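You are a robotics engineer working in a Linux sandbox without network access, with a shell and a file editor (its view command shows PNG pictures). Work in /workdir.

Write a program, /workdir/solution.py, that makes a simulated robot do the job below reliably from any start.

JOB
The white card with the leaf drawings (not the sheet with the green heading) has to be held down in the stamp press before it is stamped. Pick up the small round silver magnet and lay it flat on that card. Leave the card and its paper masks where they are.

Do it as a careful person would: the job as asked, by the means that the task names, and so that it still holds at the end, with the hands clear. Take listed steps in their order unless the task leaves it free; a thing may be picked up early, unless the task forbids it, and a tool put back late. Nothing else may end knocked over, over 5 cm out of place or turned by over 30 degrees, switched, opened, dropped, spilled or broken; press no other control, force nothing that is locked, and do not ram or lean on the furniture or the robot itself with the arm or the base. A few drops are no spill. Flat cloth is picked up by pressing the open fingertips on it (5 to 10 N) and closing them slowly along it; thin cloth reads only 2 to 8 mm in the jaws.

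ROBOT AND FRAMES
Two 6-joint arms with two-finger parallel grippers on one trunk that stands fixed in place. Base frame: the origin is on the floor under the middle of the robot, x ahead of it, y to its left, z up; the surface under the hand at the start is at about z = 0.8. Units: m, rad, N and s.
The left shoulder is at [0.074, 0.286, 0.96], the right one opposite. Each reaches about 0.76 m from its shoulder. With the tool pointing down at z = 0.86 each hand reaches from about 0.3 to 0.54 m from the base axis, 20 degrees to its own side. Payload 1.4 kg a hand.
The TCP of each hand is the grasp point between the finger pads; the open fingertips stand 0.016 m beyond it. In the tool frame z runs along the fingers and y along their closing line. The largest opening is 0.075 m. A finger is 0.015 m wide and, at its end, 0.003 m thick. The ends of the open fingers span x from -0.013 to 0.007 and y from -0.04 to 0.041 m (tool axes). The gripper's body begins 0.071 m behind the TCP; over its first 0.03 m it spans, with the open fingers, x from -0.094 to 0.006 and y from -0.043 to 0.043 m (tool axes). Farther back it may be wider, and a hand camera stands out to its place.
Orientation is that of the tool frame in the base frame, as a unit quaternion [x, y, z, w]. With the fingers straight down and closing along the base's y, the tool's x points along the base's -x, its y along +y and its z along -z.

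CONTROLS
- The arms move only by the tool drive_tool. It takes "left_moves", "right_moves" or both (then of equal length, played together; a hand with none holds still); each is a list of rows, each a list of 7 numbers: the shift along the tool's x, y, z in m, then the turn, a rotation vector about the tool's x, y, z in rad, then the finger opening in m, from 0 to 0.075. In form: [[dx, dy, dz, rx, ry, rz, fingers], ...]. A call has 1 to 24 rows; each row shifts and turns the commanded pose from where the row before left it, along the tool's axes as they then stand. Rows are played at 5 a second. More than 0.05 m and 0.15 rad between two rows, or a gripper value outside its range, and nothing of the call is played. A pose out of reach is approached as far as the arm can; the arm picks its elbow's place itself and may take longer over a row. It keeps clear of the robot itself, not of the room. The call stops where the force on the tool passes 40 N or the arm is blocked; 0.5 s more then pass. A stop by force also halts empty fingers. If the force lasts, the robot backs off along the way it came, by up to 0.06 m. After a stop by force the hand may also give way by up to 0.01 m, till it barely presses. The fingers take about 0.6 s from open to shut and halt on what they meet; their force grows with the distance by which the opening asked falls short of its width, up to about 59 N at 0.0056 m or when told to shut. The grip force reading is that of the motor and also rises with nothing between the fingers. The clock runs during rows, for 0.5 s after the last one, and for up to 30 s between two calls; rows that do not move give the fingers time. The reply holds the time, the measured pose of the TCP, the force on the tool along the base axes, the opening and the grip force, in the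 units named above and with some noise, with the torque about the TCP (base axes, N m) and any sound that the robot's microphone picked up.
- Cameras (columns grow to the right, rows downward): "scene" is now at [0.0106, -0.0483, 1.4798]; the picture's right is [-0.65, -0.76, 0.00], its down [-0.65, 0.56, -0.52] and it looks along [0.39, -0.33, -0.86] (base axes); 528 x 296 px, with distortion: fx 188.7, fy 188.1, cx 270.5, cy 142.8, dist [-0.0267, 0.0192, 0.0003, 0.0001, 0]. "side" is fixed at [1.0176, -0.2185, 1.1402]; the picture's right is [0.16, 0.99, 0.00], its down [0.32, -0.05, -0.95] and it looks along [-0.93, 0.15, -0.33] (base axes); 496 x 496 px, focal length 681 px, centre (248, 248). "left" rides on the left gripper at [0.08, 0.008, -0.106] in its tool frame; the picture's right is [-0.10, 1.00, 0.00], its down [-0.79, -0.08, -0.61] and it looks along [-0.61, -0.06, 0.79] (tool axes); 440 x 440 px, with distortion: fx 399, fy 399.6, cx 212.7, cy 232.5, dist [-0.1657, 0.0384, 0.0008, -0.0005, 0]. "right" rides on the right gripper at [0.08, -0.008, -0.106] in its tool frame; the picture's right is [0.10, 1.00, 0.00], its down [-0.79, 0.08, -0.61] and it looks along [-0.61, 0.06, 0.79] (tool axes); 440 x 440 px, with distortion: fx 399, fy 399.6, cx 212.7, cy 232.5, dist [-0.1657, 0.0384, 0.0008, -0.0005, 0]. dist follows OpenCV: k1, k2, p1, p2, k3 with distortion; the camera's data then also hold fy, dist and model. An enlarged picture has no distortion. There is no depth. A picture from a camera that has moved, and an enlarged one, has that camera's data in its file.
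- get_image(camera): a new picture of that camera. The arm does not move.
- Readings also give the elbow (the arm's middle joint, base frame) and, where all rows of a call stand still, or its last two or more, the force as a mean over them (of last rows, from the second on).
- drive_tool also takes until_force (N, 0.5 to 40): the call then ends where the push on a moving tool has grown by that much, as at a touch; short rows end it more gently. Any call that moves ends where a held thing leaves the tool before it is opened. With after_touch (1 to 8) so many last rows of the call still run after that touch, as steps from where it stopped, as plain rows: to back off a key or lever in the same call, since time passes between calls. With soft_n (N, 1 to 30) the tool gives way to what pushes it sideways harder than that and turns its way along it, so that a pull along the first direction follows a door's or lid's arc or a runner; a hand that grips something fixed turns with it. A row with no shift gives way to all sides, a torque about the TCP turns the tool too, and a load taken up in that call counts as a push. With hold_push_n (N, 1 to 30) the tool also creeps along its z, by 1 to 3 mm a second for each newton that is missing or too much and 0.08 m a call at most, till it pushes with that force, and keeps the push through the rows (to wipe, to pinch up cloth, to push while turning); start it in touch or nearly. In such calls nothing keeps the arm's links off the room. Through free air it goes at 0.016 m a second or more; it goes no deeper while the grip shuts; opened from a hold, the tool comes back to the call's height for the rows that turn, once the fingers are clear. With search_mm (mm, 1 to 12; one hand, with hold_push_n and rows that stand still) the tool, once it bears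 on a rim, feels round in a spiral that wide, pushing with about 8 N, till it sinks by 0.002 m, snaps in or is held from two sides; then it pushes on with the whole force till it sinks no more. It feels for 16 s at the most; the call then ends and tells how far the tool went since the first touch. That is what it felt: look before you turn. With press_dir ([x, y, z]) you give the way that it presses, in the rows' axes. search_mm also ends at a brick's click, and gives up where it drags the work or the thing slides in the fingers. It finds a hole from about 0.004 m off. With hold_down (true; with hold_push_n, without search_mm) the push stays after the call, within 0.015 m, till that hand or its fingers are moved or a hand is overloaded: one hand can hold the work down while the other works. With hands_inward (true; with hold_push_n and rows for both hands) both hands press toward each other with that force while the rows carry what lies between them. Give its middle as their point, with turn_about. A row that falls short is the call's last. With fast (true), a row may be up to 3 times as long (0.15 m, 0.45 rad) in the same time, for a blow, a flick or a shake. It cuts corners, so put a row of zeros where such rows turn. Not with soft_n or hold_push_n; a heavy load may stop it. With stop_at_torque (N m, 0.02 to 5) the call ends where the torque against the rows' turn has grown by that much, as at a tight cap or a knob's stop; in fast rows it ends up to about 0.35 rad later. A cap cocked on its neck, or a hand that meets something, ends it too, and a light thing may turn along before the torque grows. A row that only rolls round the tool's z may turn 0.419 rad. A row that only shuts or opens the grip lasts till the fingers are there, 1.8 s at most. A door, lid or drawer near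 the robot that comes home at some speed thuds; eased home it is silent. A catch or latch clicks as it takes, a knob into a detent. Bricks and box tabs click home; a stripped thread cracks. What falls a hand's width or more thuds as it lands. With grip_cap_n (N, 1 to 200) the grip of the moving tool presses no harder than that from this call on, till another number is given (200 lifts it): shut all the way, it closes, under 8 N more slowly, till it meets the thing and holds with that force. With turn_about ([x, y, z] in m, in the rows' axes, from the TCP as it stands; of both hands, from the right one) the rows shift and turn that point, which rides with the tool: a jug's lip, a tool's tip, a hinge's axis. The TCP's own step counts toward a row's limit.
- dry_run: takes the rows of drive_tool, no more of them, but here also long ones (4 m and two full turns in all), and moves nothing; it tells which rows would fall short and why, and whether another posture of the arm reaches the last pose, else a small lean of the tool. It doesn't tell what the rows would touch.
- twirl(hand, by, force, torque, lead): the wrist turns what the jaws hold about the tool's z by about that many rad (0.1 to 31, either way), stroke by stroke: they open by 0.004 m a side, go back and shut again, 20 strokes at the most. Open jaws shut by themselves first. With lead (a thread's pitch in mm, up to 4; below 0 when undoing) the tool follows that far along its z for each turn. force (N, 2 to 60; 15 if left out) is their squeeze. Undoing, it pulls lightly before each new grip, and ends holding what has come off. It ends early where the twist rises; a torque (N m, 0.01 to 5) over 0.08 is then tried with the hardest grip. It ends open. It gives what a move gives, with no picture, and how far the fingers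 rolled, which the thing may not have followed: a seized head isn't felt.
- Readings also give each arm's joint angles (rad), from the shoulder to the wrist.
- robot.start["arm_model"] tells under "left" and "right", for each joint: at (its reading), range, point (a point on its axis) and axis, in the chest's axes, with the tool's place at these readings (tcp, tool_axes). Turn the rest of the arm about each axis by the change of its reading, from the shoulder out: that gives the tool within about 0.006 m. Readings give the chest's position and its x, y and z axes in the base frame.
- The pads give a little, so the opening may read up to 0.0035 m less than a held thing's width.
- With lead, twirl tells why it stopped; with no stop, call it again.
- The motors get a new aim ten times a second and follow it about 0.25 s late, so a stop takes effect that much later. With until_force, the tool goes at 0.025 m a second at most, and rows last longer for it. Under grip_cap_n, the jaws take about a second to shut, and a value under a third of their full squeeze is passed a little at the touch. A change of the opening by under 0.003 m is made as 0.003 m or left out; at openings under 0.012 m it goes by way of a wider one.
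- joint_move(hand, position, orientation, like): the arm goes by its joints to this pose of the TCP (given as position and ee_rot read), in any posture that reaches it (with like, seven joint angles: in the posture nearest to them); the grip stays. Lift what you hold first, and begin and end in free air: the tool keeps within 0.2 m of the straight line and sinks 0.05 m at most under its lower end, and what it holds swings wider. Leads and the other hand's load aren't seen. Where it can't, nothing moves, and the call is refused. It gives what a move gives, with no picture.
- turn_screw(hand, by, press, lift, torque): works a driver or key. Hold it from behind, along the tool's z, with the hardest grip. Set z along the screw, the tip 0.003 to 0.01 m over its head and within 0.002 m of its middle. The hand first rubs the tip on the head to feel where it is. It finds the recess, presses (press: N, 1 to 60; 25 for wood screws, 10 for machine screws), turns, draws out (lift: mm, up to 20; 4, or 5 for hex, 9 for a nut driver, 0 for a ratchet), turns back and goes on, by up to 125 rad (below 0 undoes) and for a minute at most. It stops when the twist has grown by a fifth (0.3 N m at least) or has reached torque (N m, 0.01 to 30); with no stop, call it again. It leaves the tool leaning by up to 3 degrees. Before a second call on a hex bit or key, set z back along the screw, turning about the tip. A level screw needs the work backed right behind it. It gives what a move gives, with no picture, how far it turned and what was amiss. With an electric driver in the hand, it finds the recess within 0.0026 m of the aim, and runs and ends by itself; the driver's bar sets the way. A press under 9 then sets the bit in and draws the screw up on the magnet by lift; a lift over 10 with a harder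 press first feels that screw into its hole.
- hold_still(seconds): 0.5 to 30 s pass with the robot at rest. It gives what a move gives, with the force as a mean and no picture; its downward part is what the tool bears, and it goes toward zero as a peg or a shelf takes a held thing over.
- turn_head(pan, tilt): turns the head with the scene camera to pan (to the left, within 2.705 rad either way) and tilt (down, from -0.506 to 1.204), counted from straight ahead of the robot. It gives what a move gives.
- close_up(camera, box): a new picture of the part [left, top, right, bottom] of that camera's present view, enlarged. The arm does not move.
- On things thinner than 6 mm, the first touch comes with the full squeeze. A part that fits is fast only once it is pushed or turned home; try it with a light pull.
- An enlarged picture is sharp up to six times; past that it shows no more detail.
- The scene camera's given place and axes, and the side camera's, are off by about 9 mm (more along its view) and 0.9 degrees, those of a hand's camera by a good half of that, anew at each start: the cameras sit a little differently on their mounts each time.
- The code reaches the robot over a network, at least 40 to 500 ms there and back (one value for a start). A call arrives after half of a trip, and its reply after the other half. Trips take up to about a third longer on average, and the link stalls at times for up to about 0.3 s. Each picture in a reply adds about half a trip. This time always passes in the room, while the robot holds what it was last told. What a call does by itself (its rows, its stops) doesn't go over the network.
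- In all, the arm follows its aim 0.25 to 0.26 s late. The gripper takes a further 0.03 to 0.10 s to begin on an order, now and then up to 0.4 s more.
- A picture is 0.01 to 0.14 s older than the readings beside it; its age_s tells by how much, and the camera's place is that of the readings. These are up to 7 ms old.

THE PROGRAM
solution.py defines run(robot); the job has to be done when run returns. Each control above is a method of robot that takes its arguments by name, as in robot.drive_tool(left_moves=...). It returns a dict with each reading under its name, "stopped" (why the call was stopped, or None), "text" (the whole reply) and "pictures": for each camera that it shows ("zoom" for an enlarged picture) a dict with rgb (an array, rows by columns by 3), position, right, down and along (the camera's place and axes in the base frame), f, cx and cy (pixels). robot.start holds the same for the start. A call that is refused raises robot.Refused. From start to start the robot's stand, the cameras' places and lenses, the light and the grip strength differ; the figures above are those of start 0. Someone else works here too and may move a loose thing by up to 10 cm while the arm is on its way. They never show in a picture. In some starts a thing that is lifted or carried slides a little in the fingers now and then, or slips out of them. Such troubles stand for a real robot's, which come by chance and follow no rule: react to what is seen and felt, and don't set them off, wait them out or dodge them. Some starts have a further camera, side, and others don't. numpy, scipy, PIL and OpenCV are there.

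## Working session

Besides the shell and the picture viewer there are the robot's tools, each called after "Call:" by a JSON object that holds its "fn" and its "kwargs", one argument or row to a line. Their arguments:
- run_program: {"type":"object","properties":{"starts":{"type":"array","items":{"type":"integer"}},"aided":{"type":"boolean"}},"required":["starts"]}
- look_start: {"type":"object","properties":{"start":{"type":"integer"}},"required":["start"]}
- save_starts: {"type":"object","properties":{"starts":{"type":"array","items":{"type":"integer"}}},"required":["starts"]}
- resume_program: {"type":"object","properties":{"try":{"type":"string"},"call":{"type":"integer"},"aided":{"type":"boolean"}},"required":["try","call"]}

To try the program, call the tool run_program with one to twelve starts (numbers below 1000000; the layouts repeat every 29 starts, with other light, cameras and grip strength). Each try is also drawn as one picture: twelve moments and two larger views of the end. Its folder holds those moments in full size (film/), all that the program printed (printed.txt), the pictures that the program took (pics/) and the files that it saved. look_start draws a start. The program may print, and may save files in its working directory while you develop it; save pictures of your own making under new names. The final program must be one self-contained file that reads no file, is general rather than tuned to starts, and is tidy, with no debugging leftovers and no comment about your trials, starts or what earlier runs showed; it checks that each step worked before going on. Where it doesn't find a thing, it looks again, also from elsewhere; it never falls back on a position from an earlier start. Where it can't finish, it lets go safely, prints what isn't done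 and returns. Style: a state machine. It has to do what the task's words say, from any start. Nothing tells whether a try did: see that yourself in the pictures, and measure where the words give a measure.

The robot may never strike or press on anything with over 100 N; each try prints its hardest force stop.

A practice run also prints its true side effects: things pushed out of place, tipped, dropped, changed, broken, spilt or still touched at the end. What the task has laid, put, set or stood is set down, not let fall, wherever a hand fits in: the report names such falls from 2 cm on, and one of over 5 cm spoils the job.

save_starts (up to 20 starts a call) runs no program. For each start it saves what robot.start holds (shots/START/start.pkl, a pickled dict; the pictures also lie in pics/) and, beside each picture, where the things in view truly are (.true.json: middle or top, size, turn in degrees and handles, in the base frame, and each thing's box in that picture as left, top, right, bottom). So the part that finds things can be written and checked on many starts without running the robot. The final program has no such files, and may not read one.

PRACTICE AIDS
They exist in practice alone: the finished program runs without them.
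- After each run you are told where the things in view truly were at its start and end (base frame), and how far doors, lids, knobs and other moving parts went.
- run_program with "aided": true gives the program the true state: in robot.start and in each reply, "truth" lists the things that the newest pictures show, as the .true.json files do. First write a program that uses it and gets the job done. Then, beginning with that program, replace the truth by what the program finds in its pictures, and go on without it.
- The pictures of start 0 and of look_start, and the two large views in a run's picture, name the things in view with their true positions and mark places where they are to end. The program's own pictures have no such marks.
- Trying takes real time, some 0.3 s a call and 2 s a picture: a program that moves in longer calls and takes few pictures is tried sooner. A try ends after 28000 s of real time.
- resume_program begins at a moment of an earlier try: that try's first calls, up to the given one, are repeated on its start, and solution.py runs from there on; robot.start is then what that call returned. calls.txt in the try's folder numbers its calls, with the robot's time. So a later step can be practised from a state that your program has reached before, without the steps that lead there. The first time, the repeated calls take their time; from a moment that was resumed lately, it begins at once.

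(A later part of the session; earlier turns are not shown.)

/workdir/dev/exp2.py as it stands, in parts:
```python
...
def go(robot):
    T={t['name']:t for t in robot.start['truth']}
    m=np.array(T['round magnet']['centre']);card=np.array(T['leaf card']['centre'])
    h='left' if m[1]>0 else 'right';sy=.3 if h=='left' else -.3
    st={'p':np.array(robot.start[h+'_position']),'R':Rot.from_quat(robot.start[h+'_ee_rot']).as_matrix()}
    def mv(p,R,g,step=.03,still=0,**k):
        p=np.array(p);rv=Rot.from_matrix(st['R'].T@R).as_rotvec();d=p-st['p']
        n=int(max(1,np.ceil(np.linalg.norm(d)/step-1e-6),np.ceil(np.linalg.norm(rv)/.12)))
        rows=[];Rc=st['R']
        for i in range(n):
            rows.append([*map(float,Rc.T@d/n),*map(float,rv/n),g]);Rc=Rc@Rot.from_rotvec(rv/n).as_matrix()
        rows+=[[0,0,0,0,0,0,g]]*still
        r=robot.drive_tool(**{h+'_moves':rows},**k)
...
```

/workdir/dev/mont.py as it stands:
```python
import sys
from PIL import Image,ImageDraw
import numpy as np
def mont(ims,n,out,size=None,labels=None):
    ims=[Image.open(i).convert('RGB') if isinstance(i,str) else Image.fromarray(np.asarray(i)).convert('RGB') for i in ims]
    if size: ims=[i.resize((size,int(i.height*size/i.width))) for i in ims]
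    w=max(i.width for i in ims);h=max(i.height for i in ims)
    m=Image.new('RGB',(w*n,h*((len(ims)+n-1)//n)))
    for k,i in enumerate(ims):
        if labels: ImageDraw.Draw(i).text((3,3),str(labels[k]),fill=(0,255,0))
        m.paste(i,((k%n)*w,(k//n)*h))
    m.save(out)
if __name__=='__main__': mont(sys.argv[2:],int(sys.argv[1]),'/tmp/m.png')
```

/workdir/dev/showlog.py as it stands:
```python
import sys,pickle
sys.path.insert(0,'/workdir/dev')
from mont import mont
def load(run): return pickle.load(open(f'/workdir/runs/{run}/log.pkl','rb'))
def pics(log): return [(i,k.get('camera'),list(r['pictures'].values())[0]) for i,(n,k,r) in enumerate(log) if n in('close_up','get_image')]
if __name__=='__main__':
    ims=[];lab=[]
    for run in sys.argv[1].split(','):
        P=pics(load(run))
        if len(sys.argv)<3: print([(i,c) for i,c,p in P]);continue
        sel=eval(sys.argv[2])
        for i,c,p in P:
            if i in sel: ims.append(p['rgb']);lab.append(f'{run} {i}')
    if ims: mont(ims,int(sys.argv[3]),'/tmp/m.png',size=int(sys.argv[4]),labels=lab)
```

View /tmp/m.png

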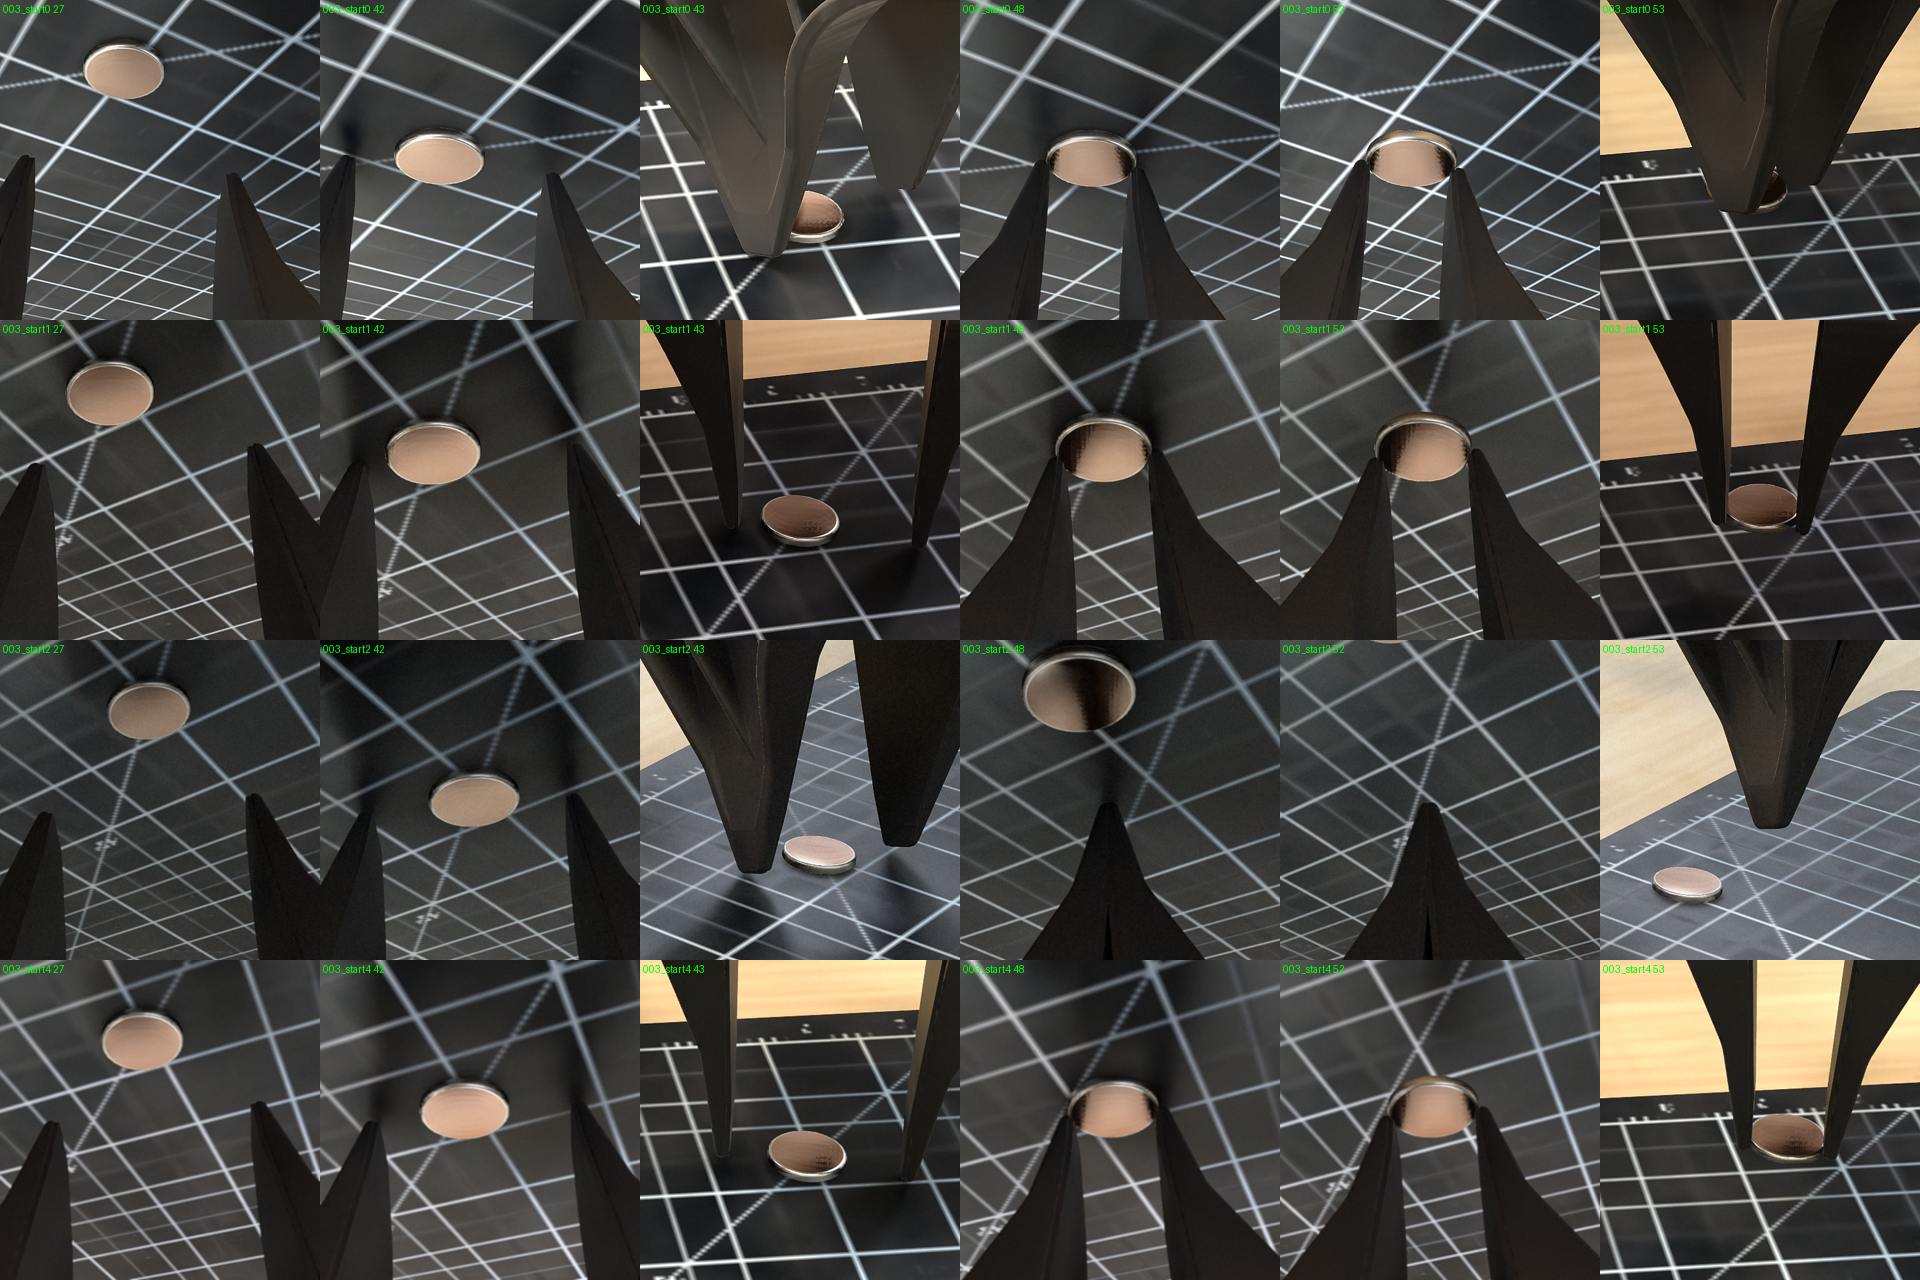

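```bash
cd /workdir; python3 dev/showlog.py 003_start0,003_start4 "[3,6,10,13,20,55,58,64,68,71]" 5 380
```

```text
(no output)
```

View /tmp/m.png

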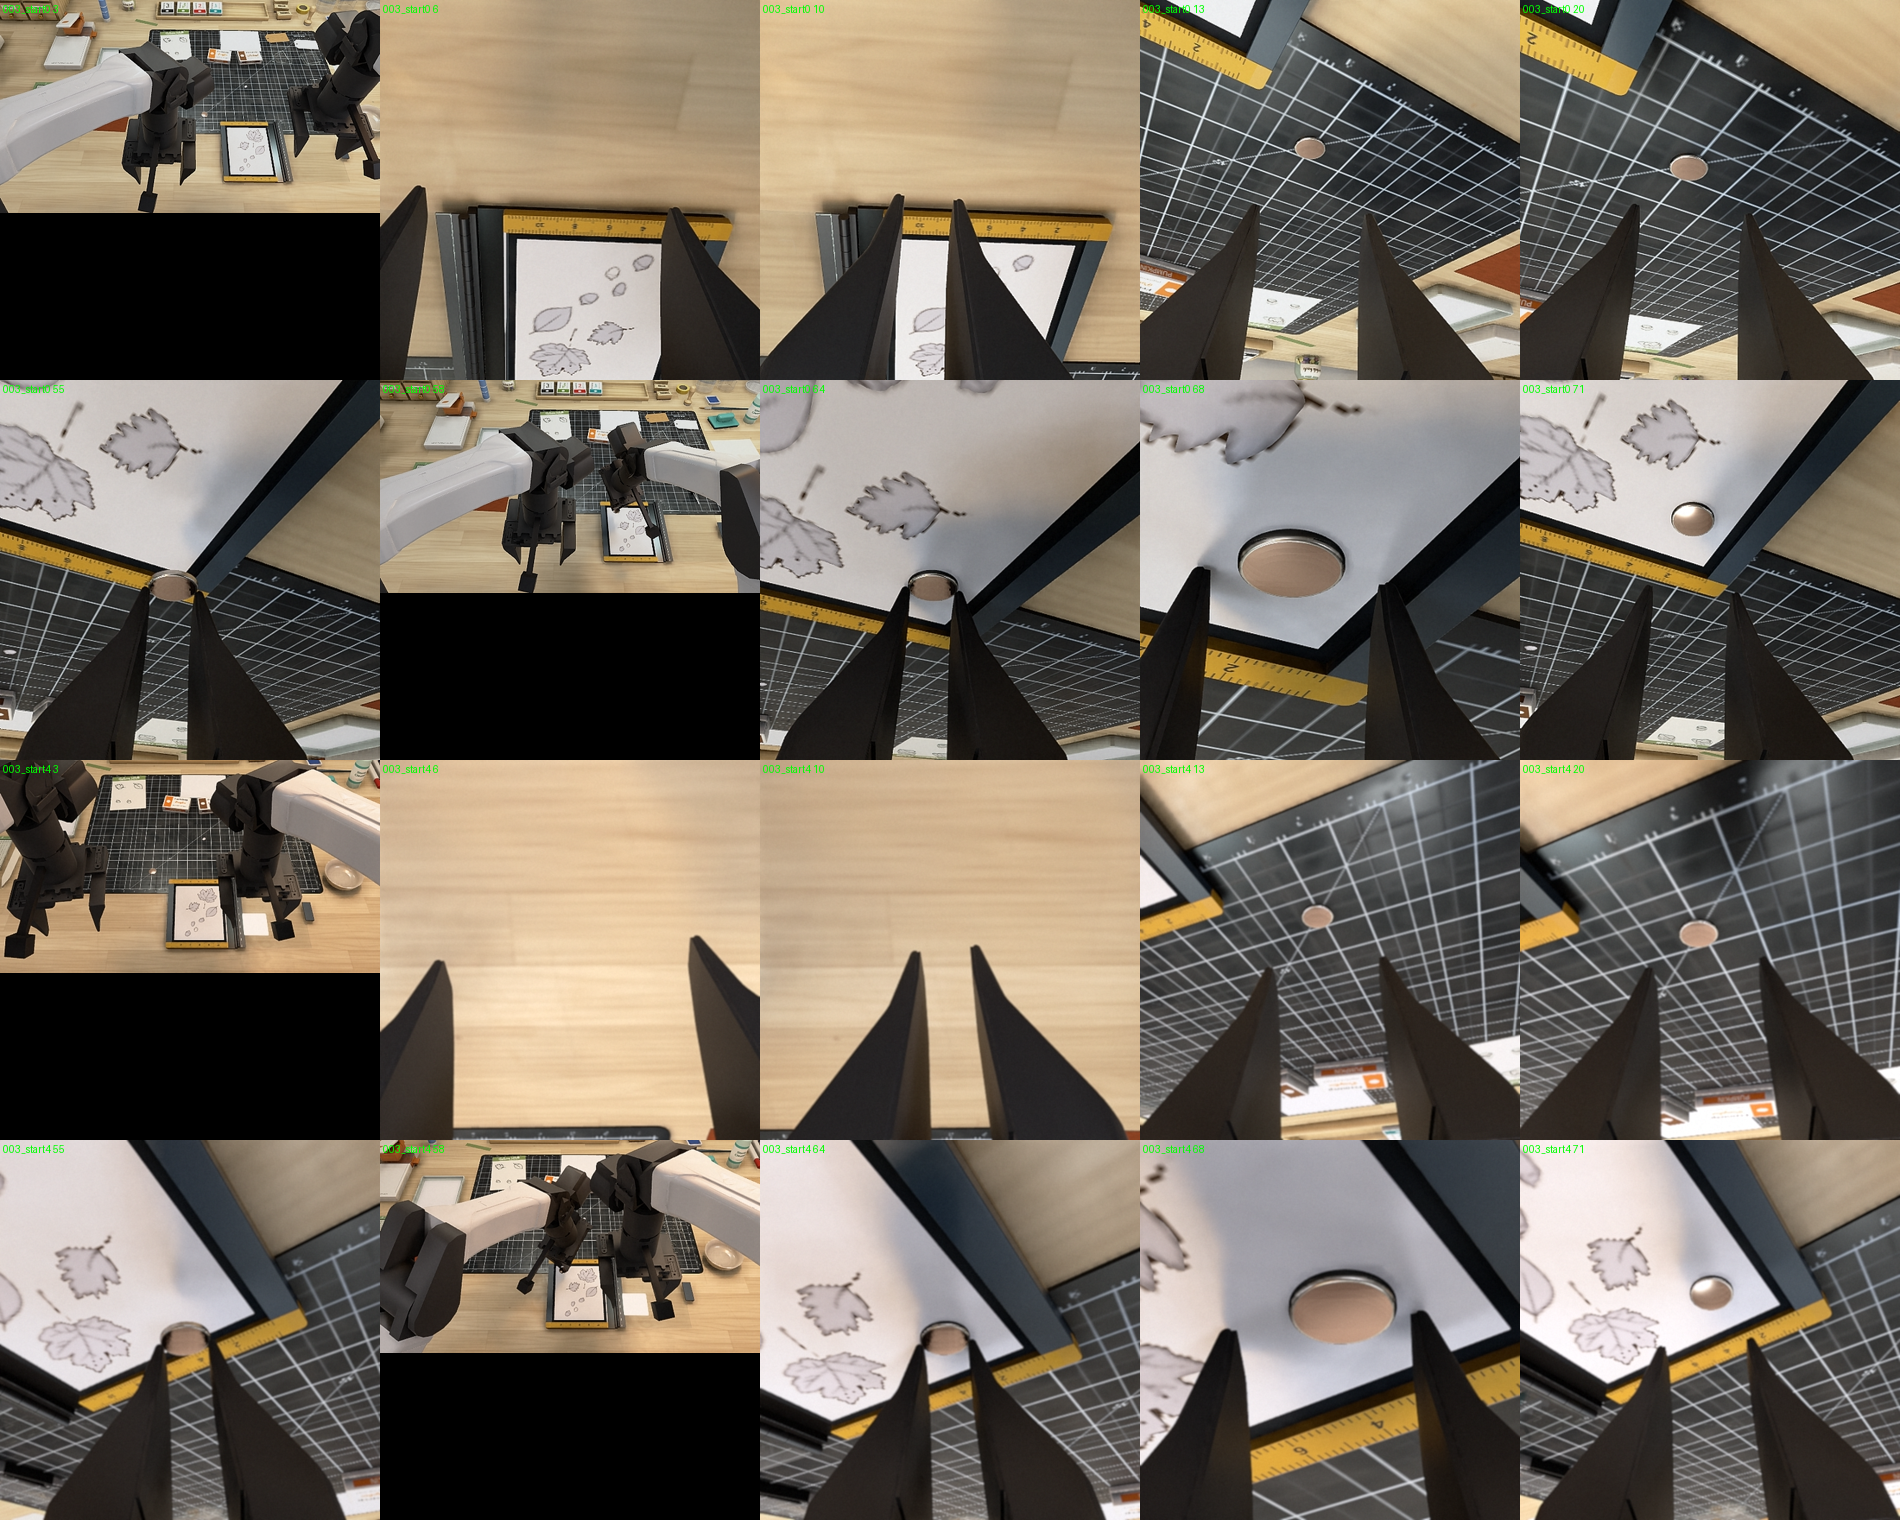

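```bash
cd /workdir; cat > dev/vis.py <<'E'
"""Pick up the round magnet and lay it flat on the leaf card in the stamp press.

The head camera finds card and magnet roughly. The hand camera then measures
everything against the hand's own fingertips, and heights are felt by touch.
Lengths are in metres, angles in radians and forces in newtons.
"""
from collections import namedtuple

import cv2
import numpy as np
from scipy import ndimage
from scipy.optimize import least_squares
from scipy.spatial.transform import Rotation

UP = np.array([0.0, 0.0, 1.0])

# The things.
TABLE_Z = 0.801
CARD_Z = TABLE_Z + 0.008
CARD_SIZE = np.array([0.140, 0.108])
MAGNET_RADIUS = 0.0095
MAGNET_FACE_RADIUS = 0.0093
MAGNET_HEIGHT = 0.0024

# The hand. Its "tip" is the point midway between the fingertips' camera-side corners.
TIP_IN_TOOL = np.array([0.003, 0.0, 0.0155])
TIP_THICKNESS = 0.0025

Disc = namedtuple("Disc", "centre radius score")
Card = namedtuple("Card", "centre axes")


def unit(vector):
    return vector / np.linalg.norm(vector, axis=-1, keepdims=True)


def turn(rotation_vector):
    return Rotation.from_rotvec(rotation_vector).as_matrix()


def at_height(points, z):
    points = np.asarray(points, float)[..., :2]
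    return np.concatenate([points, np.full(points.shape[:-1] + (1,), z)], axis=-1)


class View:
    """A picture together with the camera that took it."""

    def __init__(self, picture):
        self.rgb = np.ascontiguousarray(picture["rgb"], dtype=np.uint8)
        self.position = np.array(picture["position"], float)
        axes = np.column_stack([picture["right"], picture["down"], picture["along"]])
        self.axes = Rotation.from_matrix(axes).as_matrix()
        self.focal = float(picture["f"])
        self.middle = np.array([picture["cx"], picture["cy"]], float)
        self.size = np.array(self.rgb.shape[1::-1])

    def pixels(self, points):
        local = (np.asarray(points) - self.position) @ self.axes
        return self.middle + self.focal * local[..., :2] / np.maximum(local[..., 2:], 1e-3)

    def local_rays(self, pixels):
        return unit(at_height((np.asarray(pixels) - self.middle) / self.focal, 1.0))

    def slide(self, point, z):
        """Where the line of sight through the point meets the height z."""
        ray = point - self.position
        return self.position + ray * (z - self.position[2]) / ray[2]

    def sample(self, points):
        """Colours at a grid of points, and which of the points are in the picture."""
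        pixels = self.pixels(points).astype(np.float32)
        seen = np.all((pixels >= 1) & (pixels <= self.size - 2), axis=-1)
        colours = cv2.remap(self.rgb.astype(np.float32), pixels, None, cv2.INTER_LINEAR,
                            borderMode=cv2.BORDER_REPLICATE)
        return colours, seen

    def plan(self, centre, reach, step):
        """A level square round the centre as seen from above: points, colours, seen."""
        offsets = np.arange(-reach, reach, step)
        points = centre + at_height(np.stack(np.meshgrid(offsets, offsets), axis=-1), 0.0)
        return (points, *self.sample(points))


def find_tip(view, closing_line, gap):
    """The hand's tip in the camera's frame, from dark fingers on a bright ground."""
    grey = cv2.GaussianBlur(view.rgb.max(axis=2), (0, 0), 0.8)
    dark, bright = np.percentile(grey, [3, 60])
    if bright - dark < 50:
        return None
    count, labels, stats, _ = cv2.connectedComponentsWithStats(np.uint8(grey < (dark + bright) / 2))
    closing = view.axes.T @ closing_line
    outward = unit(np.array([closing[1], -closing[0]]))
    ends = []
    for label in range(1, count):
        if stats[label, cv2.CC_STAT_AREA] > 400 and label in labels[-1]:
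            pixels = np.argwhere(labels == label)[:, ::-1]
            depth = (pixels @ outward).max() - pixels @ outward
            ends.append(pixels[depth < 0.004 * view.focal].mean(axis=0))
    if len(ends) != 2:
        return None
    first, second = view.local_rays(sorted(ends, key=lambda end: end[0]))
    span = closing * (gap + TIP_THICKNESS)
    ranges = np.linalg.lstsq(np.column_stack([-first, second]), span, rcond=None)[0]
    if np.linalg.norm(ranges[1] * second - ranges[0] * first - span) > 0.04 * gap:
        return None
    return (ranges[0] * first + ranges[1] * second) / 2


def find_lean(view):
    """The turn that sets the camera's axes level, from the square lines on the table."""
    segments = cv2.createLineSegmentDetector().detect(cv2.cvtColor(view.rgb, cv2.COLOR_RGB2GRAY))[0]
    if segments is None:
        return None
    ends = view.local_rays(segments.reshape(-1, 2, 2)) @ view.axes.T
    normals, middles = np.cross(ends[:, 0], ends[:, 1]), unit(ends.sum(axis=1))
    lengths = np.linalg.norm(normals, axis=1) * view.focal
    keep = (lengths > 14) & (middles[:, 2] < -0.2)
    normals, middles, lengths = unit(normals[keep]), middles[keep], np.minimum(lengths[keep], 80)
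    if len(lengths) < 30:
        return None

    def misfits(guess):
        lines = (turn([guess[0], guess[1], 0]).T @ turn(guess[2] * UP))[:, :2]
        return normals @ lines / np.sqrt(1.001 - (middles @ lines) ** 2)

    def nearer_misfit(guess):
        both = misfits(guess)
        return both[np.arange(len(both)), np.abs(both).argmin(axis=1)] * lengths

    def support(guess):
        return np.sum(lengths / (1 + (nearer_misfit(guess) / 0.5) ** 2))

    guesses = []
    for about_x in np.linspace(-0.15, 0.15, 11):
        for about_y in np.linspace(-0.15, 0.15, 11):
            level = normals @ turn([about_x, about_y, 0]).T
            heading = np.angle(np.sum(lengths * np.exp(4j * np.arctan2(level[:, 1], level[:, 0])))) / 4
            guesses += [[about_x, about_y, heading + extra] for extra in (-0.03, 0, 0.03)]
    best = least_squares(nearer_misfit, max(guesses, key=support), loss="cauchy", f_scale=0.3).x
    agreeing = (np.abs(misfits(best)) * lengths[:, None] < 0.6).sum(axis=0)
    if agreeing.min() < 15 or agreeing.sum() < 0.4 * len(lengths) or np.hypot(*best[:2]) > 0.22:
        return None
    return turn([best[0], best[1], 0])


def edge_field(colours, blur):
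    """Edges as complex numbers of twice their direction, of size 0 (none) to 1 (clear)."""
    smooth = cv2.GaussianBlur(colours, (0, 0), blur)
    slope = cv2.Scharr(smooth, -1, 1, 0) + 1j * cv2.Scharr(smooth, -1, 0, 1)
    field = np.mean((slope / 32) ** 2, axis=2)
    return field / (np.abs(field) + 9.0)


def round_spots(view, centre, reach, scales, count):
    """The most ring-like places of about the magnet's size, as (point, radius)."""
    step = 0.0007
    points, colours, seen = view.plan(centre, reach, step)
    field = edge_field(colours, 1.0) * ndimage.binary_erosion(seen, iterations=3)
    radii = MAGNET_FACE_RADIUS * np.asarray(scales)
    span = np.arange(-22, 23)
    grid = span[None, :] + 1j * span[:, None]
    answers = []
    for radius in radii:
        ring = np.exp(-0.5 * (np.abs(grid) - radius / step) ** 2)
        kernel = ring / ring.sum() * np.exp(2j * np.angle(grid))
        answers.append(cv2.filter2D(field.real, -1, kernel.real) + cv2.filter2D(field.imag, -1, kernel.imag))
    best, which = np.max(answers, axis=0), np.argmax(answers, axis=0)
    peaks = np.argwhere((best == ndimage.maximum_filter(best, 11)) & (best > 0.15))
    peaks = sorted(map(tuple, peaks), key=lambda peak: -best[peak])[:count]
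    return [(points[peak], radii[which[peak]], best[peak]) for peak in peaks]
E
cat > dev/t1.py <<'E'
import sys,time;sys.path.insert(0,'/workdir/dev')
from vis import *
from showlog import *
np.set_printoptions(precision=4,suppress=True,linewidth=160)
for run in ['003_start0','003_start1','003_start2','003_start4']:
    log=load(run);print(run)
    for i,(n,k,r) in enumerate(log):
        if 'left_position' in r: last=r
        if n!='close_up' or k['camera']=='side': continue
        v=View(r['pictures']['zoom']);h=k['camera']
        m=np.array([t for t in r['truth'] if t['name']=='round magnet'][0]['centre'])
        if h=='scene':
            if i<5: print(i,[(((p-m)[:2]*1000).round().tolist(),round(float(s),2)) for p,rad,s in round_spots(v,np.array([.55,0,.804]),.25,[.95,1.05],4)])
            continue
        R=Rotation.from_quat(last[h+'_ee_rot']).as_matrix()
        if i in(6,8,10):
            t=find_tip(v,R[:,1],last[h+'_finger_gap'])
            print(i,t,None if t is None else R.T@(v.position+v.axes@t-last[h+'_position']))
        elif i in (13,20,26,27,36,41,42,55,64):
            t0=time.time();L=find_lean(v);dt=time.time()-t0
            if L is not None: 
                v.axes=L@v.axes;v.position=last[h+'_position']+L@(v.position-last[h+'_position'])
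            print(i,None if L is None else np.degrees(Rotation.from_matrix(L).as_rotvec())[:2].round(2),round(dt,2),[(((p-m)[:2]*1000).round().tolist(),round(float(s),2)) for p,rad,s in round_spots(v,m,.08,[.85,.92,1,1.08,1.16],3)])
E
python3 dev/t1.py
```

```text
003_start0
3 [([-23.0, 12.0], 0.64), ([217.0, -120.0], 0.6), ([223.0, -118.0], 0.6), ([229.0, -21.0], 0.59)]
4 [([-25.0, 12.0], 0.71), ([227.0, -22.0], 0.51), ([-5.0, 84.0], 0.51), ([227.0, -18.0], 0.51)]
6 None None
8 None None
10 None None
13 [ 2.46 -1.9 ] 0.05 [([5.0, -3.0], 0.74), ([57.0, -44.0], 0.5), ([-32.0, 40.0], 0.46)]
20 [ 2.42 -1.86] 0.03 [([5.0, -4.0], 0.77), ([57.0, -45.0], 0.48), ([-23.0, -52.0], 0.46)]
26 [ 2.43 -1.88] 0.04 [([5.0, -4.0], 0.79), ([57.0, -45.0], 0.49), ([73.0, -18.0], 0.49)]
27 [ 2.35 -1.83] 0.04 [([5.0, -4.0], 0.78), ([22.0, 52.0], 0.48), ([73.0, 13.0], 0.48)]
36 [ 2.46 -1.82] 0.05 [([5.0, -4.0], 0.84), ([-23.0, -53.0], 0.52), ([-35.0, 7.0], 0.45)]
41 [ 2.48 -1.87] 0.04 [([4.0, -5.0], 0.87), ([-36.0, 6.0], 0.47), ([-23.0, -53.0], 0.46)]
42 [ 2.37 -1.85] 0.04 [([4.0, -5.0], 0.85), ([24.0, 8.0], 0.47), ([79.0, 13.0], 0.45)]
55 [ 2.44 -2.14] 0.04 [([-7.0, 37.0], 0.64), ([17.0, -34.0], 0.63), ([34.0, -34.0], 0.62)]
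64 [ 2.48 -2.13] 0.05 [([1.0, -9.0], 0.59), ([18.0, -2.0], 0.54), ([57.0, -29.0], 0.54)]
003_start1
3 [([245.0, -17.0], 0.64), ([-14.0, 9.0], 0.63), ([233.0, -118.0], 0.6), ([225.0, -15.0], 0.58)]
4 [([-13.0, 8.0], 0.75), ([244.0, -17.0], 0.59), ([202.0, 56.0], 0.56), ([223.0, -90.0], 0.56)]
6 None None
8 [-0.0005 -0.0194  0.132 ] [0.0148 0.0012 0.0103]
10 None None
13 [2.1  0.83] 0.04 [([-4.0, -2.0], 0.78), ([-41.0, 58.0], 0.52), ([50.0, -42.0], 0.52)]
20 [2.11 0.85] 0.04 [([-4.0, -2.0], 0.82), ([-42.0, 57.0], 0.54), ([63.0, 47.0], 0.5)]
26 [2.13 0.89] 0.04 [([-4.0, -3.0], 0.82), ([-27.0, 33.0], 0.54), ([51.0, -44.0], 0.51)]
27 [2.11 1.07] 0.04 [([-4.0, -3.0], 0.82), ([50.0, -44.0], 0.49), ([65.0, -44.0], 0.49)]
36 [2.14 0.87] 0.04 [([-4.0, -3.0], 0.88), ([52.0, -44.0], 0.51), ([63.0, 46.0], 0.5)]
41 [2.13 0.82] 0.04 [([-4.0, -3.0], 0.89), ([50.0, -44.0], 0.5), ([64.0, -44.0], 0.49)]
42 [2.13 0.89] 0.04 [([-4.0, -3.0], 0.88), ([50.0, -44.0], 0.49), ([64.0, -44.0], 0.44)]
55 [2.45 0.44] 0.04 [([53.0, 12.0], 0.62), ([33.0, 13.0], 0.61), ([-4.0, -4.0], 0.61)]
64 [2.44 0.53] 0.03 []
003_start2
3 [([-2.0, 6.0], 0.65), ([36.0, -197.0], 0.55), ([107.0, -87.0], 0.54), ([110.0, -123.0], 0.53)]
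4 [([-2.0, 6.0], 0.73), ([35.0, -197.0], 0.56), ([110.0, -124.0], 0.5), ([109.0, -91.0], 0.49)]
6 [ 0.0002 -0.0146  0.1402] [0.005  0.0014 0.0136]
8 [ 0.0002 -0.0144  0.1392] [0.0056 0.0014 0.0128]
10 None None
13 [-0.15 -2.35] 0.03 [([3.0, 3.0], 0.78), ([-0.0, 21.0], 0.48), ([56.0, -38.0], 0.48)]
20 [-0.13 -2.2 ] 0.03 [([3.0, 3.0], 0.79), ([73.0, 22.0], 0.48), ([-1.0, 22.0], 0.48)]
26 [-0.11 -2.17] 0.03 [([3.0, 3.0], 0.82), ([69.0, -10.0], 0.53), ([-38.0, 21.0], 0.46)]
27 [-0.07 -1.99] 0.03 [([3.0, 3.0], 0.81), ([69.0, -10.0], 0.52), ([55.0, -37.0], 0.45)]
36 [-0.12 -2.16] 0.03 [([3.0, 3.0], 0.89), ([68.0, -11.0], 0.52), ([68.0, 24.0], 0.48)]
41 [-0.15 -2.15] 0.03 [([3.0, 3.0], 0.9), ([67.0, -11.0], 0.5), ([66.0, 24.0], 0.49)]
42 [-0.1  -2.02] 0.02 [([3.0, 3.0], 0.88), ([67.0, -11.0], 0.48), ([53.0, -37.0], 0.47)]
55 [-0.23 -2.14] 0.03 [([8.0, -55.0], 0.51), ([36.0, -44.0], 0.39), ([79.0, -53.0], 0.39)]
64 [-0.21 -2.34] 0.03 [([9.0, -56.0], 0.5), ([80.0, -72.0], 0.38), ([-6.0, -56.0], 0.37)]
003_start4
3 [([-16.0, -4.0], 0.68), ([244.0, -34.0], 0.59), ([202.0, 41.0], 0.58), ([234.0, -134.0], 0.56)]
4 [([-17.0, -4.0], 0.73), ([-100.0, -279.0], 0.56), ([-83.0, -277.0], 0.47), ([96.0, -136.0], 0.46)]
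6 [ 0.0014 -0.017   0.1412] [0.0069 0.0014 0.016 ]
8 None None
10 None None
13 [-0.75  0.64] 0.03 [([-0.0, -6.0], 0.81), ([-43.0, 33.0], 0.52), ([-30.0, 56.0], 0.52)]
20 [-0.78  0.63] 0.03 [([1.0, -3.0], 0.83), ([-34.0, -55.0], 0.51), ([-29.0, 59.0], 0.49)]
26 [-0.76  0.72] 0.03 [([2.0, -1.0], 0.82), ([61.0, -49.0], 0.49), ([22.0, -9.0], 0.48)]
27 [-0.7   0.86] 0.03 [([1.0, -1.0], 0.81), ([61.0, -48.0], 0.48), ([22.0, -10.0], 0.46)]
36 [-0.8   0.78] 0.03 [([1.0, -0.0], 0.9), ([13.0, -54.0], 0.5), ([60.0, -47.0], 0.49)]
41 [-0.79  0.76] 0.04 [([1.0, -0.0], 0.9), ([12.0, -54.0], 0.48), ([21.0, -9.0], 0.48)]
42 [-0.76  0.99] 0.03 [([1.0, -0.0], 0.89), ([60.0, -46.0], 0.5), ([21.0, -9.0], 0.46)]
55 [-0.04  0.93] 0.03 [([54.0, 12.0], 0.67), ([36.0, 14.0], 0.66), ([50.0, -34.0], 0.63)]
64 [-0.3   0.49] 0.03 [([2.0, -1.0], 0.57), ([15.0, -11.0], 0.53), ([59.0, 5.0], 0.52)]
```

```bash
cd /workdir; cat > dev/t2.py <<'E'
import sys,time;sys.path.insert(0,'/workdir/dev')
from vis import *
from showlog import *
np.set_printoptions(precision=4,suppress=True,linewidth=160)
ims=[]
for run in ['003_start0','003_start1','003_start2','003_start4']:
    log=load(run);print(run)
    for i in (6,8,10):
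        n,k,r=log[i];last=log[i-1][2];h=k['camera'];view=View(r['pictures']['zoom'])
        R=Rotation.from_quat(last[h+'_ee_rot']).as_matrix();gap=last[h+'_finger_gap']
        grey = cv2.GaussianBlur(view.rgb.max(axis=2), (0, 0), 0.8)
        dark, bright = np.percentile(grey, [3, 60])
        count, labels, stats, _ = cv2.connectedComponentsWithStats(np.uint8(grey < (dark + bright) / 2))
        closing = view.axes.T @ R[:,1]
        outward = unit(np.array([closing[1], -closing[0]]))
        ends = []
        for label in range(1, count):
            if stats[label, cv2.CC_STAT_AREA] > 400 and label in labels[-1]:
                pixels = np.argwhere(labels == label)[:, ::-1]
                depth = (pixels @ outward).max() - pixels @ outward
                ends.append(pixels[depth < 0.004 * view.focal].mean(axis=0))
        if len(ends)!=2: print(len(ends));continue
        ends=sorted(ends, key=lambda end: end[0])
        first, second = view.local_rays(ends)
        span = closing * (gap + TIP_THICKNESS)
        ranges = np.linalg.lstsq(np.column_stack([-first, second]), span, rcond=None)[0]
        print(gap,ends,np.linalg.norm(ends[0]-ends[1])/view.focal,ranges,ranges[1] * second - ranges[0] * first - span)
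        for e in ends:
            ims.append(cv2.resize(cv2.getRectSubPix(view.rgb,(40,40),tuple(map(float,e))),None,fx=5,fy=5,interpolation=0))
mont(ims,6,'/tmp/m.png')
E
python3 dev/t2.py
```

```text
003_start0
1
1
1
003_start1
3
0.0449 [array([109.7143, 213.0952]), array([305.1818, 196.0455])] 0.3585703814438107 [0.1367 0.1343] [-0. -0. -0.]
1
003_start2
0.0749 [array([ 61.2857, 240.4286]), array([362.    , 215.0952])] 0.5514976024387632 [0.148  0.1444] [-0.     -0.0002 -0.    ]
0.0449 [array([117.25, 236.  ]), array([302.75, 220.1 ])] 0.34024155984037485 [0.143  0.1408] [-0.     -0.0002 -0.    ]
1
003_start4
0.075 [array([ 66.8261, 232.913 ]), array([365.8   , 204.3333])] 0.5488611326459539 [0.1489 0.1458] [-0.0001 -0.0007 -0.0001]
1
1
```

View /tmp/m.png

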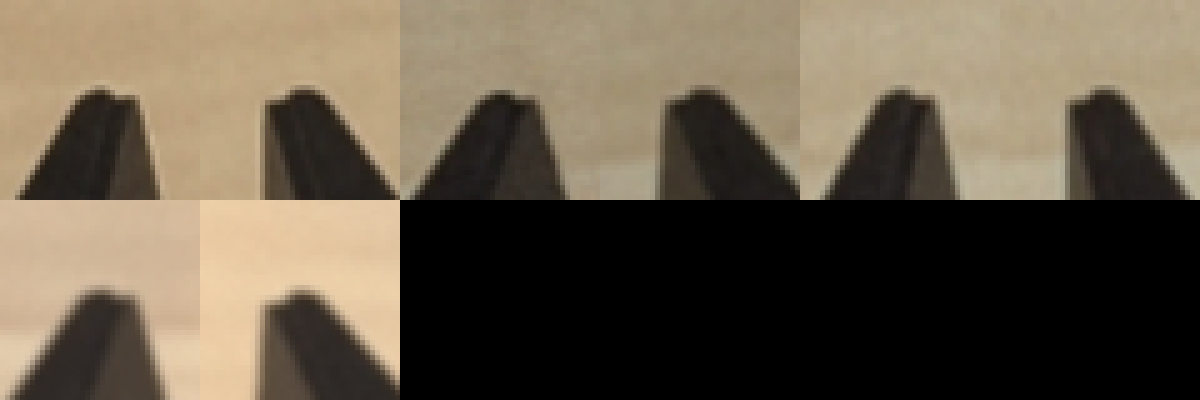

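```bash
cd /workdir; python3 - <<'E'
s=open('dev/vis.py').read()
a=s.index('def find_tip');b=s.index('def find_lean')
s=s[:a]+'''def find_tip(view, closing_line, gap):
    """The hand's tip in the camera's frame, from dark fingers on a bright ground."""
    grey = cv2.GaussianBlur(view.rgb.max(axis=2), (0, 0), 0.8)
    dark, bright = np.percentile(grey, [2, 60])
    labels = ndimage.label(grey < (dark + bright) / 2)[0]
    fingers = np.isin(labels, labels[-3]) & (labels > 0)
    if bright - dark < 40 or not fingers.any():
        return None
    closing = view.axes.T @ closing_line
    pixels = np.stack(np.indices(grey.shape)[::-1], axis=-1)
    outward = pixels @ unit(np.array([closing[1], -closing[0]])) / view.focal
    labels, count = ndimage.label(ndimage.binary_opening(fingers & (outward > outward[fingers].max() - 0.04)))
    if count != 2:
        return None
    ends = [pixels[end & (outward > outward[end].max() - 0.004)].mean(axis=0) for end in (labels == 1, labels == 2)]
    first, second = view.local_rays(sorted(ends, key=lambda end: end[0]))
    span = closing * (gap + TIP_THICKNESS)
    ranges = np.linalg.lstsq(np.column_stack([-first, second]), span, rcond=None)[0]
    if np.linalg.norm(ranges[1] * second - ranges[0] * first - span) > 0.05 * gap:
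        return None
    return (ranges[0] * first + ranges[1] * second) / 2


'''+s[b:]
s=s.replace('TIP_THICKNESS = 0.0025','TIP_THICKNESS = 0.0034')
s+='''

def fit_disc(view, centre, radius):
    """Fit a circle to the rim's arc that faces away from the camera; the score is the share on it."""
    away = centre - view.position
    angles = np.arctan2(away[1], away[0]) + np.linspace(-1.9, 1.9, 60)
    spokes = np.column_stack([np.cos(angles), np.sin(angles), np.zeros_like(angles)])
    pixel = np.linalg.norm(away) / view.focal
    tolerance = 0.0002 + 0.35 * pixel
    for band in (0.002, 0.0015):
        radii = radius + np.arange(-band, band, 0.0001)
        points = centre + spokes[:, None] * radii[:, None]
        half_step = spokes[:, None] * max(0.0002, 0.6 * pixel)
        (outer, seen), (inner, _) = view.sample(points + half_step), view.sample(points - half_step)
        contrast = np.linalg.norm(cv2.GaussianBlur(outer - inner, (0, 0), 1.5, sigmaY=0.7), axis=2) * seen
        rim = points[np.arange(len(spokes)), contrast.argmax(axis=1), :2]
        fit = least_squares(lambda c: np.linalg.norm(rim - c[:2], axis=1) - c[2], [*centre[:2], radius],
                            loss="cauchy", f_scale=tolerance / 2, x_scale=0.001)
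        centre, radius = at_height(fit.x, centre[2]), fit.x[2]
    return Disc(centre, radius, np.mean((np.abs(fit.fun) < tolerance) & (contrast.max(axis=1) > 12)))


def whiteness(colours):
    return cv2.GaussianBlur(colours.min(axis=2), (0, 0), 0.8)


def has_rulers(view, card):
    """Whether the press's yellow rulers lie beyond both ends of the card."""
    along, across = np.meshgrid(np.arange(0.070, 0.102, 0.002), np.linspace(-0.04, 0.04, 15))
    for sign in (-1, 1):
        colours = view.sample(card.centre + np.stack([sign * along, across], axis=-1) @ card.axes)[0]
        red, green, blue = np.moveaxis(colours, 2, 0)
        if np.mean((red > 70) & (green > 0.5 * red) & (blue < 0.62 * green), axis=0).max() < 0.6:
            return False
    return True


def find_card(view, centre, reach):
    """The white rectangle of the card's size that lies in the press."""
    step = 0.001
    points, colours, seen = view.plan(at_height(centre, CARD_Z), reach, step)
    white = whiteness(colours) * seen
    found = []
    for level in np.linspace(0.35, 0.85, 6) * np.percentile(white, 99.5):
        patch = cv2.morphologyEx(np.uint8(white > level), cv2.MORPH_OPEN, np.ones((3, 3), np.uint8))
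        for outline in cv2.findContours(patch, cv2.RETR_LIST, cv2.CHAIN_APPROX_SIMPLE)[0]:
            area = cv2.contourArea(outline) * step ** 2
            if not 0.65 < area / CARD_SIZE.prod() < 1.3:
                continue
            corners = points[0, 0] + at_height(cv2.boxPoints(cv2.minAreaRect(outline)) * step, 0.0)
            sides = np.array(sorted(np.diff(corners[:3], axis=0), key=np.linalg.norm, reverse=True))
            size = np.linalg.norm(sides, axis=1)
            misfit, card = np.abs(size / CARD_SIZE - 1).max(), Card(corners.mean(axis=0), unit(sides))
            if misfit < 0.12 and area > 0.75 * size.prod() and has_rulers(view, card):
                found.append((misfit - area / size.prod(), card))
    return min(found, key=lambda pair: pair[0])[1] if found else None


def inside_by(card, points):
    """How far points lie within the card's edges."""
    return np.min(CARD_SIZE / 2 - np.abs((points - card.centre) @ card.axes.T), axis=-1)


def bare_room(view, card):
    """Points round the card, each one's distance from masks and edges, and the share of card seen."""
    step = 0.001
    points, colours, seen = view.plan(card.centre, 0.13, step)
    white, expected = whiteness(colours), (inside_by(card, points) > 0) & seen
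    if not expected.any():
        return points, np.zeros(seen.shape), 0.0
    paper = seen & (white > 0.5 * np.percentile(white[expected], 85))
    ink = white < 0.93 * cv2.morphologyEx(white, cv2.MORPH_CLOSE, np.ones((7, 7), np.uint8))
    labels = ndimage.label(ndimage.binary_opening(paper & ~ink, iterations=2))[0]
    overlaps = np.bincount(labels[expected], minlength=2)[1:]
    bare = labels == overlaps.argmax() + 1
    return points, ndimage.distance_transform_edt(bare) * step, overlaps.max() / expected.sum()
'''
open('dev/vis.py','w').write(s)
E
cat > dev/t3.py <<'E'
import sys,time,json;sys.path.insert(0,'/workdir/dev')
from vis import *
from showlog import *
np.set_printoptions(precision=4,suppress=True,linewidth=160)
ims=[]
for run in ['003_start0','003_start1','003_start2','003_start4']:
    log=load(run);print(run)
    for i,(n,k,r) in enumerate(log):
        if 'left_position' in r: last=r
        if n!='close_up' or k['camera']=='side': continue
        v=View(r['pictures']['zoom']);h=k['camera']
        m=np.array([t for t in r['truth'] if t['name']=='round magnet'][0]['centre'])+[0,0,.001]
        def discs(c,reach,sc):
            out=[]
            for p,rad,s in round_spots(v,c,reach,sc,8):
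                d=fit_disc(v,p,rad);out.append((round(float(d.score),2),((d.centre-m)[:2]*1000).round(1).tolist(),round(float(d.radius)*1000,2),round(float(s),2)))
            return sorted(out)[::-1][:2]
        def room():
            P,R,sh=bare_room(v,card);im=v.plan(card.centre,.13,.001)[1].astype(np.uint8)
            im[(R>0)&(R<.0015)]=(255,0,0);im[R>.019]=(0,255,0);ims.append(im);print('share',sh,R.max())
        if h=='scene':
            c=find_card(v,np.array([.5,0]),.4);print(i,c and c.centre)
            if i<5:
                print(i,discs(np.array([.55,0,.804]),.25,[.95,1.05]))
                if i==3: card=c;room()
            continue
        R=Rotation.from_quat(last[h+'_ee_rot']).as_matrix()
        if i in(6,8,10):
            t=find_tip(v,R[:,1],last[h+'_finger_gap'])
            print(i,t,None if t is None else R.T@(v.position+v.axes@t-last[h+'_position']))
        elif i in (13,27,42,55,68,71):
            L=find_lean(v)
            if L is not None: 
                v.axes=L@v.axes;v.position=last[h+'_position']+L@(v.position-last[h+'_position'])
            if i==55: room()
            else: print(i,L is None,discs(m,.08,[.85,.92,1,1.08,1.16]))
mont(ims,4,'/tmp/m.png',size=350)
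E
python3 dev/t3.py
```

```text
003_start0
3 [ 0.4085 -0.1505  0.809 ]
3 [(0.78, [213.0, -120.5], 9.64, 0.6), (0.77, [227.1, 4.0], 9.55, 0.54)]
share 0.8316137566137566 0.025179356624028343
4 None
4 [(0.67, [-3.1, 84.7], 8.12, 0.51), (0.63, [222.0, 3.3], 9.18, 0.49)]
6 [-0.0014 -0.014   0.138 ] [ 0.0066 -0.0011  0.0105]
8 None None
10 None None
13 False [(0.78, [4.3, -3.1], 8.99, 0.75), (0.6, [57.3, -44.7], 6.65, 0.5)]
27 False [(0.73, [4.9, -4.5], 8.82, 0.78), (0.42, [78.9, 40.0], 6.95, 0.42)]
42 False [(0.97, [3.2, -5.4], 8.63, 0.86), (0.38, [2.2, 10.6], 7.88, 0.44)]
share 0.5680758988015979 0.024
58 None
68 False [(0.83, [2.1, -8.1], 8.75, 0.79), (0.53, [41.1, 21.7], 6.49, 0.4)]
71 False [(0.97, [4.1, -6.6], 9.08, 0.89), (0.53, [43.4, 55.3], 9.45, 0.41)]
003_start1
3 [ 0.4205 -0.0055  0.809 ]
3 [(0.82, [99.9, -116.6], 7.22, 0.58), (0.82, [98.5, -205.0], 8.95, 0.55)]
share 0.8562169312169312 0.026000000000000002
4 None
4 [(0.75, [221.6, -90.3], 9.72, 0.56), (0.7, [-12.9, 9.0], 8.86, 0.75)]
6 [-0.0005 -0.0199  0.1348] [0.0136 0.0006 0.0129]
8 [-0.0005 -0.0197  0.1343] [0.0137 0.0011 0.0123]
10 [-0.0005 -0.0199  0.1354] [0.0129 0.0013 0.013 ]
13 False [(0.67, [-4.2, -1.3], 9.27, 0.78), (0.55, [60.7, 47.4], 7.49, 0.48)]
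27 False [(0.92, [-4.7, -2.3], 9.37, 0.83), (0.37, [51.1, -30.3], 6.83, 0.41)]
42 False [(0.98, [-4.9, -2.6], 9.2, 0.87), (0.45, [21.1, 8.3], 7.64, 0.39)]
share 0.6337628865979381 0.02
58 [ 0.4205 -0.005   0.809 ]
68 False []
71 False []
003_start2
3 [ 0.4305 -0.057   0.809 ]
3 [(0.83, [108.5, -154.2], 11.67, 0.51), (0.82, [-0.0, 6.3], 9.04, 0.65)]
share 0.9121031746031746 0.026000000000000002
4 None
4 [(0.7, [51.0, -36.4], 7.69, 0.45), (0.7, [-1.0, 6.1], 9.27, 0.73)]
6 [ 0.0002 -0.0147  0.1419] [0.004  0.0013 0.015 ]
8 [ 0.0002 -0.0147  0.1417] [0.0042 0.0012 0.0149]
10 [ 0.0001 -0.0145  0.1401] [0.0053 0.0012 0.0136]
13 False [(0.77, [2.9, 2.7], 9.11, 0.8), (0.48, [-20.7, -38.6], 7.16, 0.44)]
27 False [(0.85, [2.8, 3.6], 8.97, 0.8), (0.42, [66.4, -10.0], 7.77, 0.5)]
42 False [(1.0, [1.6, 3.3], 8.87, 0.9), (0.48, [77.7, -22.5], 6.55, 0.37)]
share 0.7338504283398934 0.025
58 None
68 False [(0.28, [-17.6, -75.0], 8.0, 0.27), (0.23, [-41.7, -56.7], 7.04, 0.18)]
71 False [(0.57, [37.1, -44.1], 6.23, 0.4), (0.5, [60.7, -56.4], 6.77, 0.38)]
003_start4
3 [ 0.415 -0.018  0.809]
3 [(0.83, [216.1, -137.5], 10.8, 0.52), (0.8, [245.3, -34.4], 11.95, 0.59)]
share 0.8039021164021164 0.026000000000000002
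4 None
4 [(0.73, [180.5, -137.1], 6.99, 0.45), (0.72, [96.8, -136.0], 7.61, 0.46)]
6 [ 0.0014 -0.0172  0.1428] [0.006  0.0013 0.0174]
8 [ 0.0013 -0.0172  0.1425] [0.0063 0.0012 0.0172]
10 [ 0.0013 -0.0169  0.1411] [0.007  0.0013 0.0158]
13 False [(0.68, [-0.1, -5.2], 9.28, 0.81), (0.5, [46.3, -50.3], 7.06, 0.48)]
27 False [(0.82, [1.1, -0.2], 8.92, 0.83), (0.4, [59.4, -47.2], 7.93, 0.46)]
42 False [(0.95, [0.2, 0.5], 8.78, 0.91), (0.35, [57.8, -44.7], 7.28, 0.44)]
share 0.8260428736964078 0.021095023109728987
58 [ 0.415 -0.018  0.809]
68 True [(0.63, [3.4, -1.4], 9.22, 0.8), (0.52, [60.4, -33.1], 9.16, 0.39)]
71 False [(0.93, [3.9, -3.1], 8.64, 0.89), (0.42, [43.4, 25.0], 7.2, 0.46)]
```

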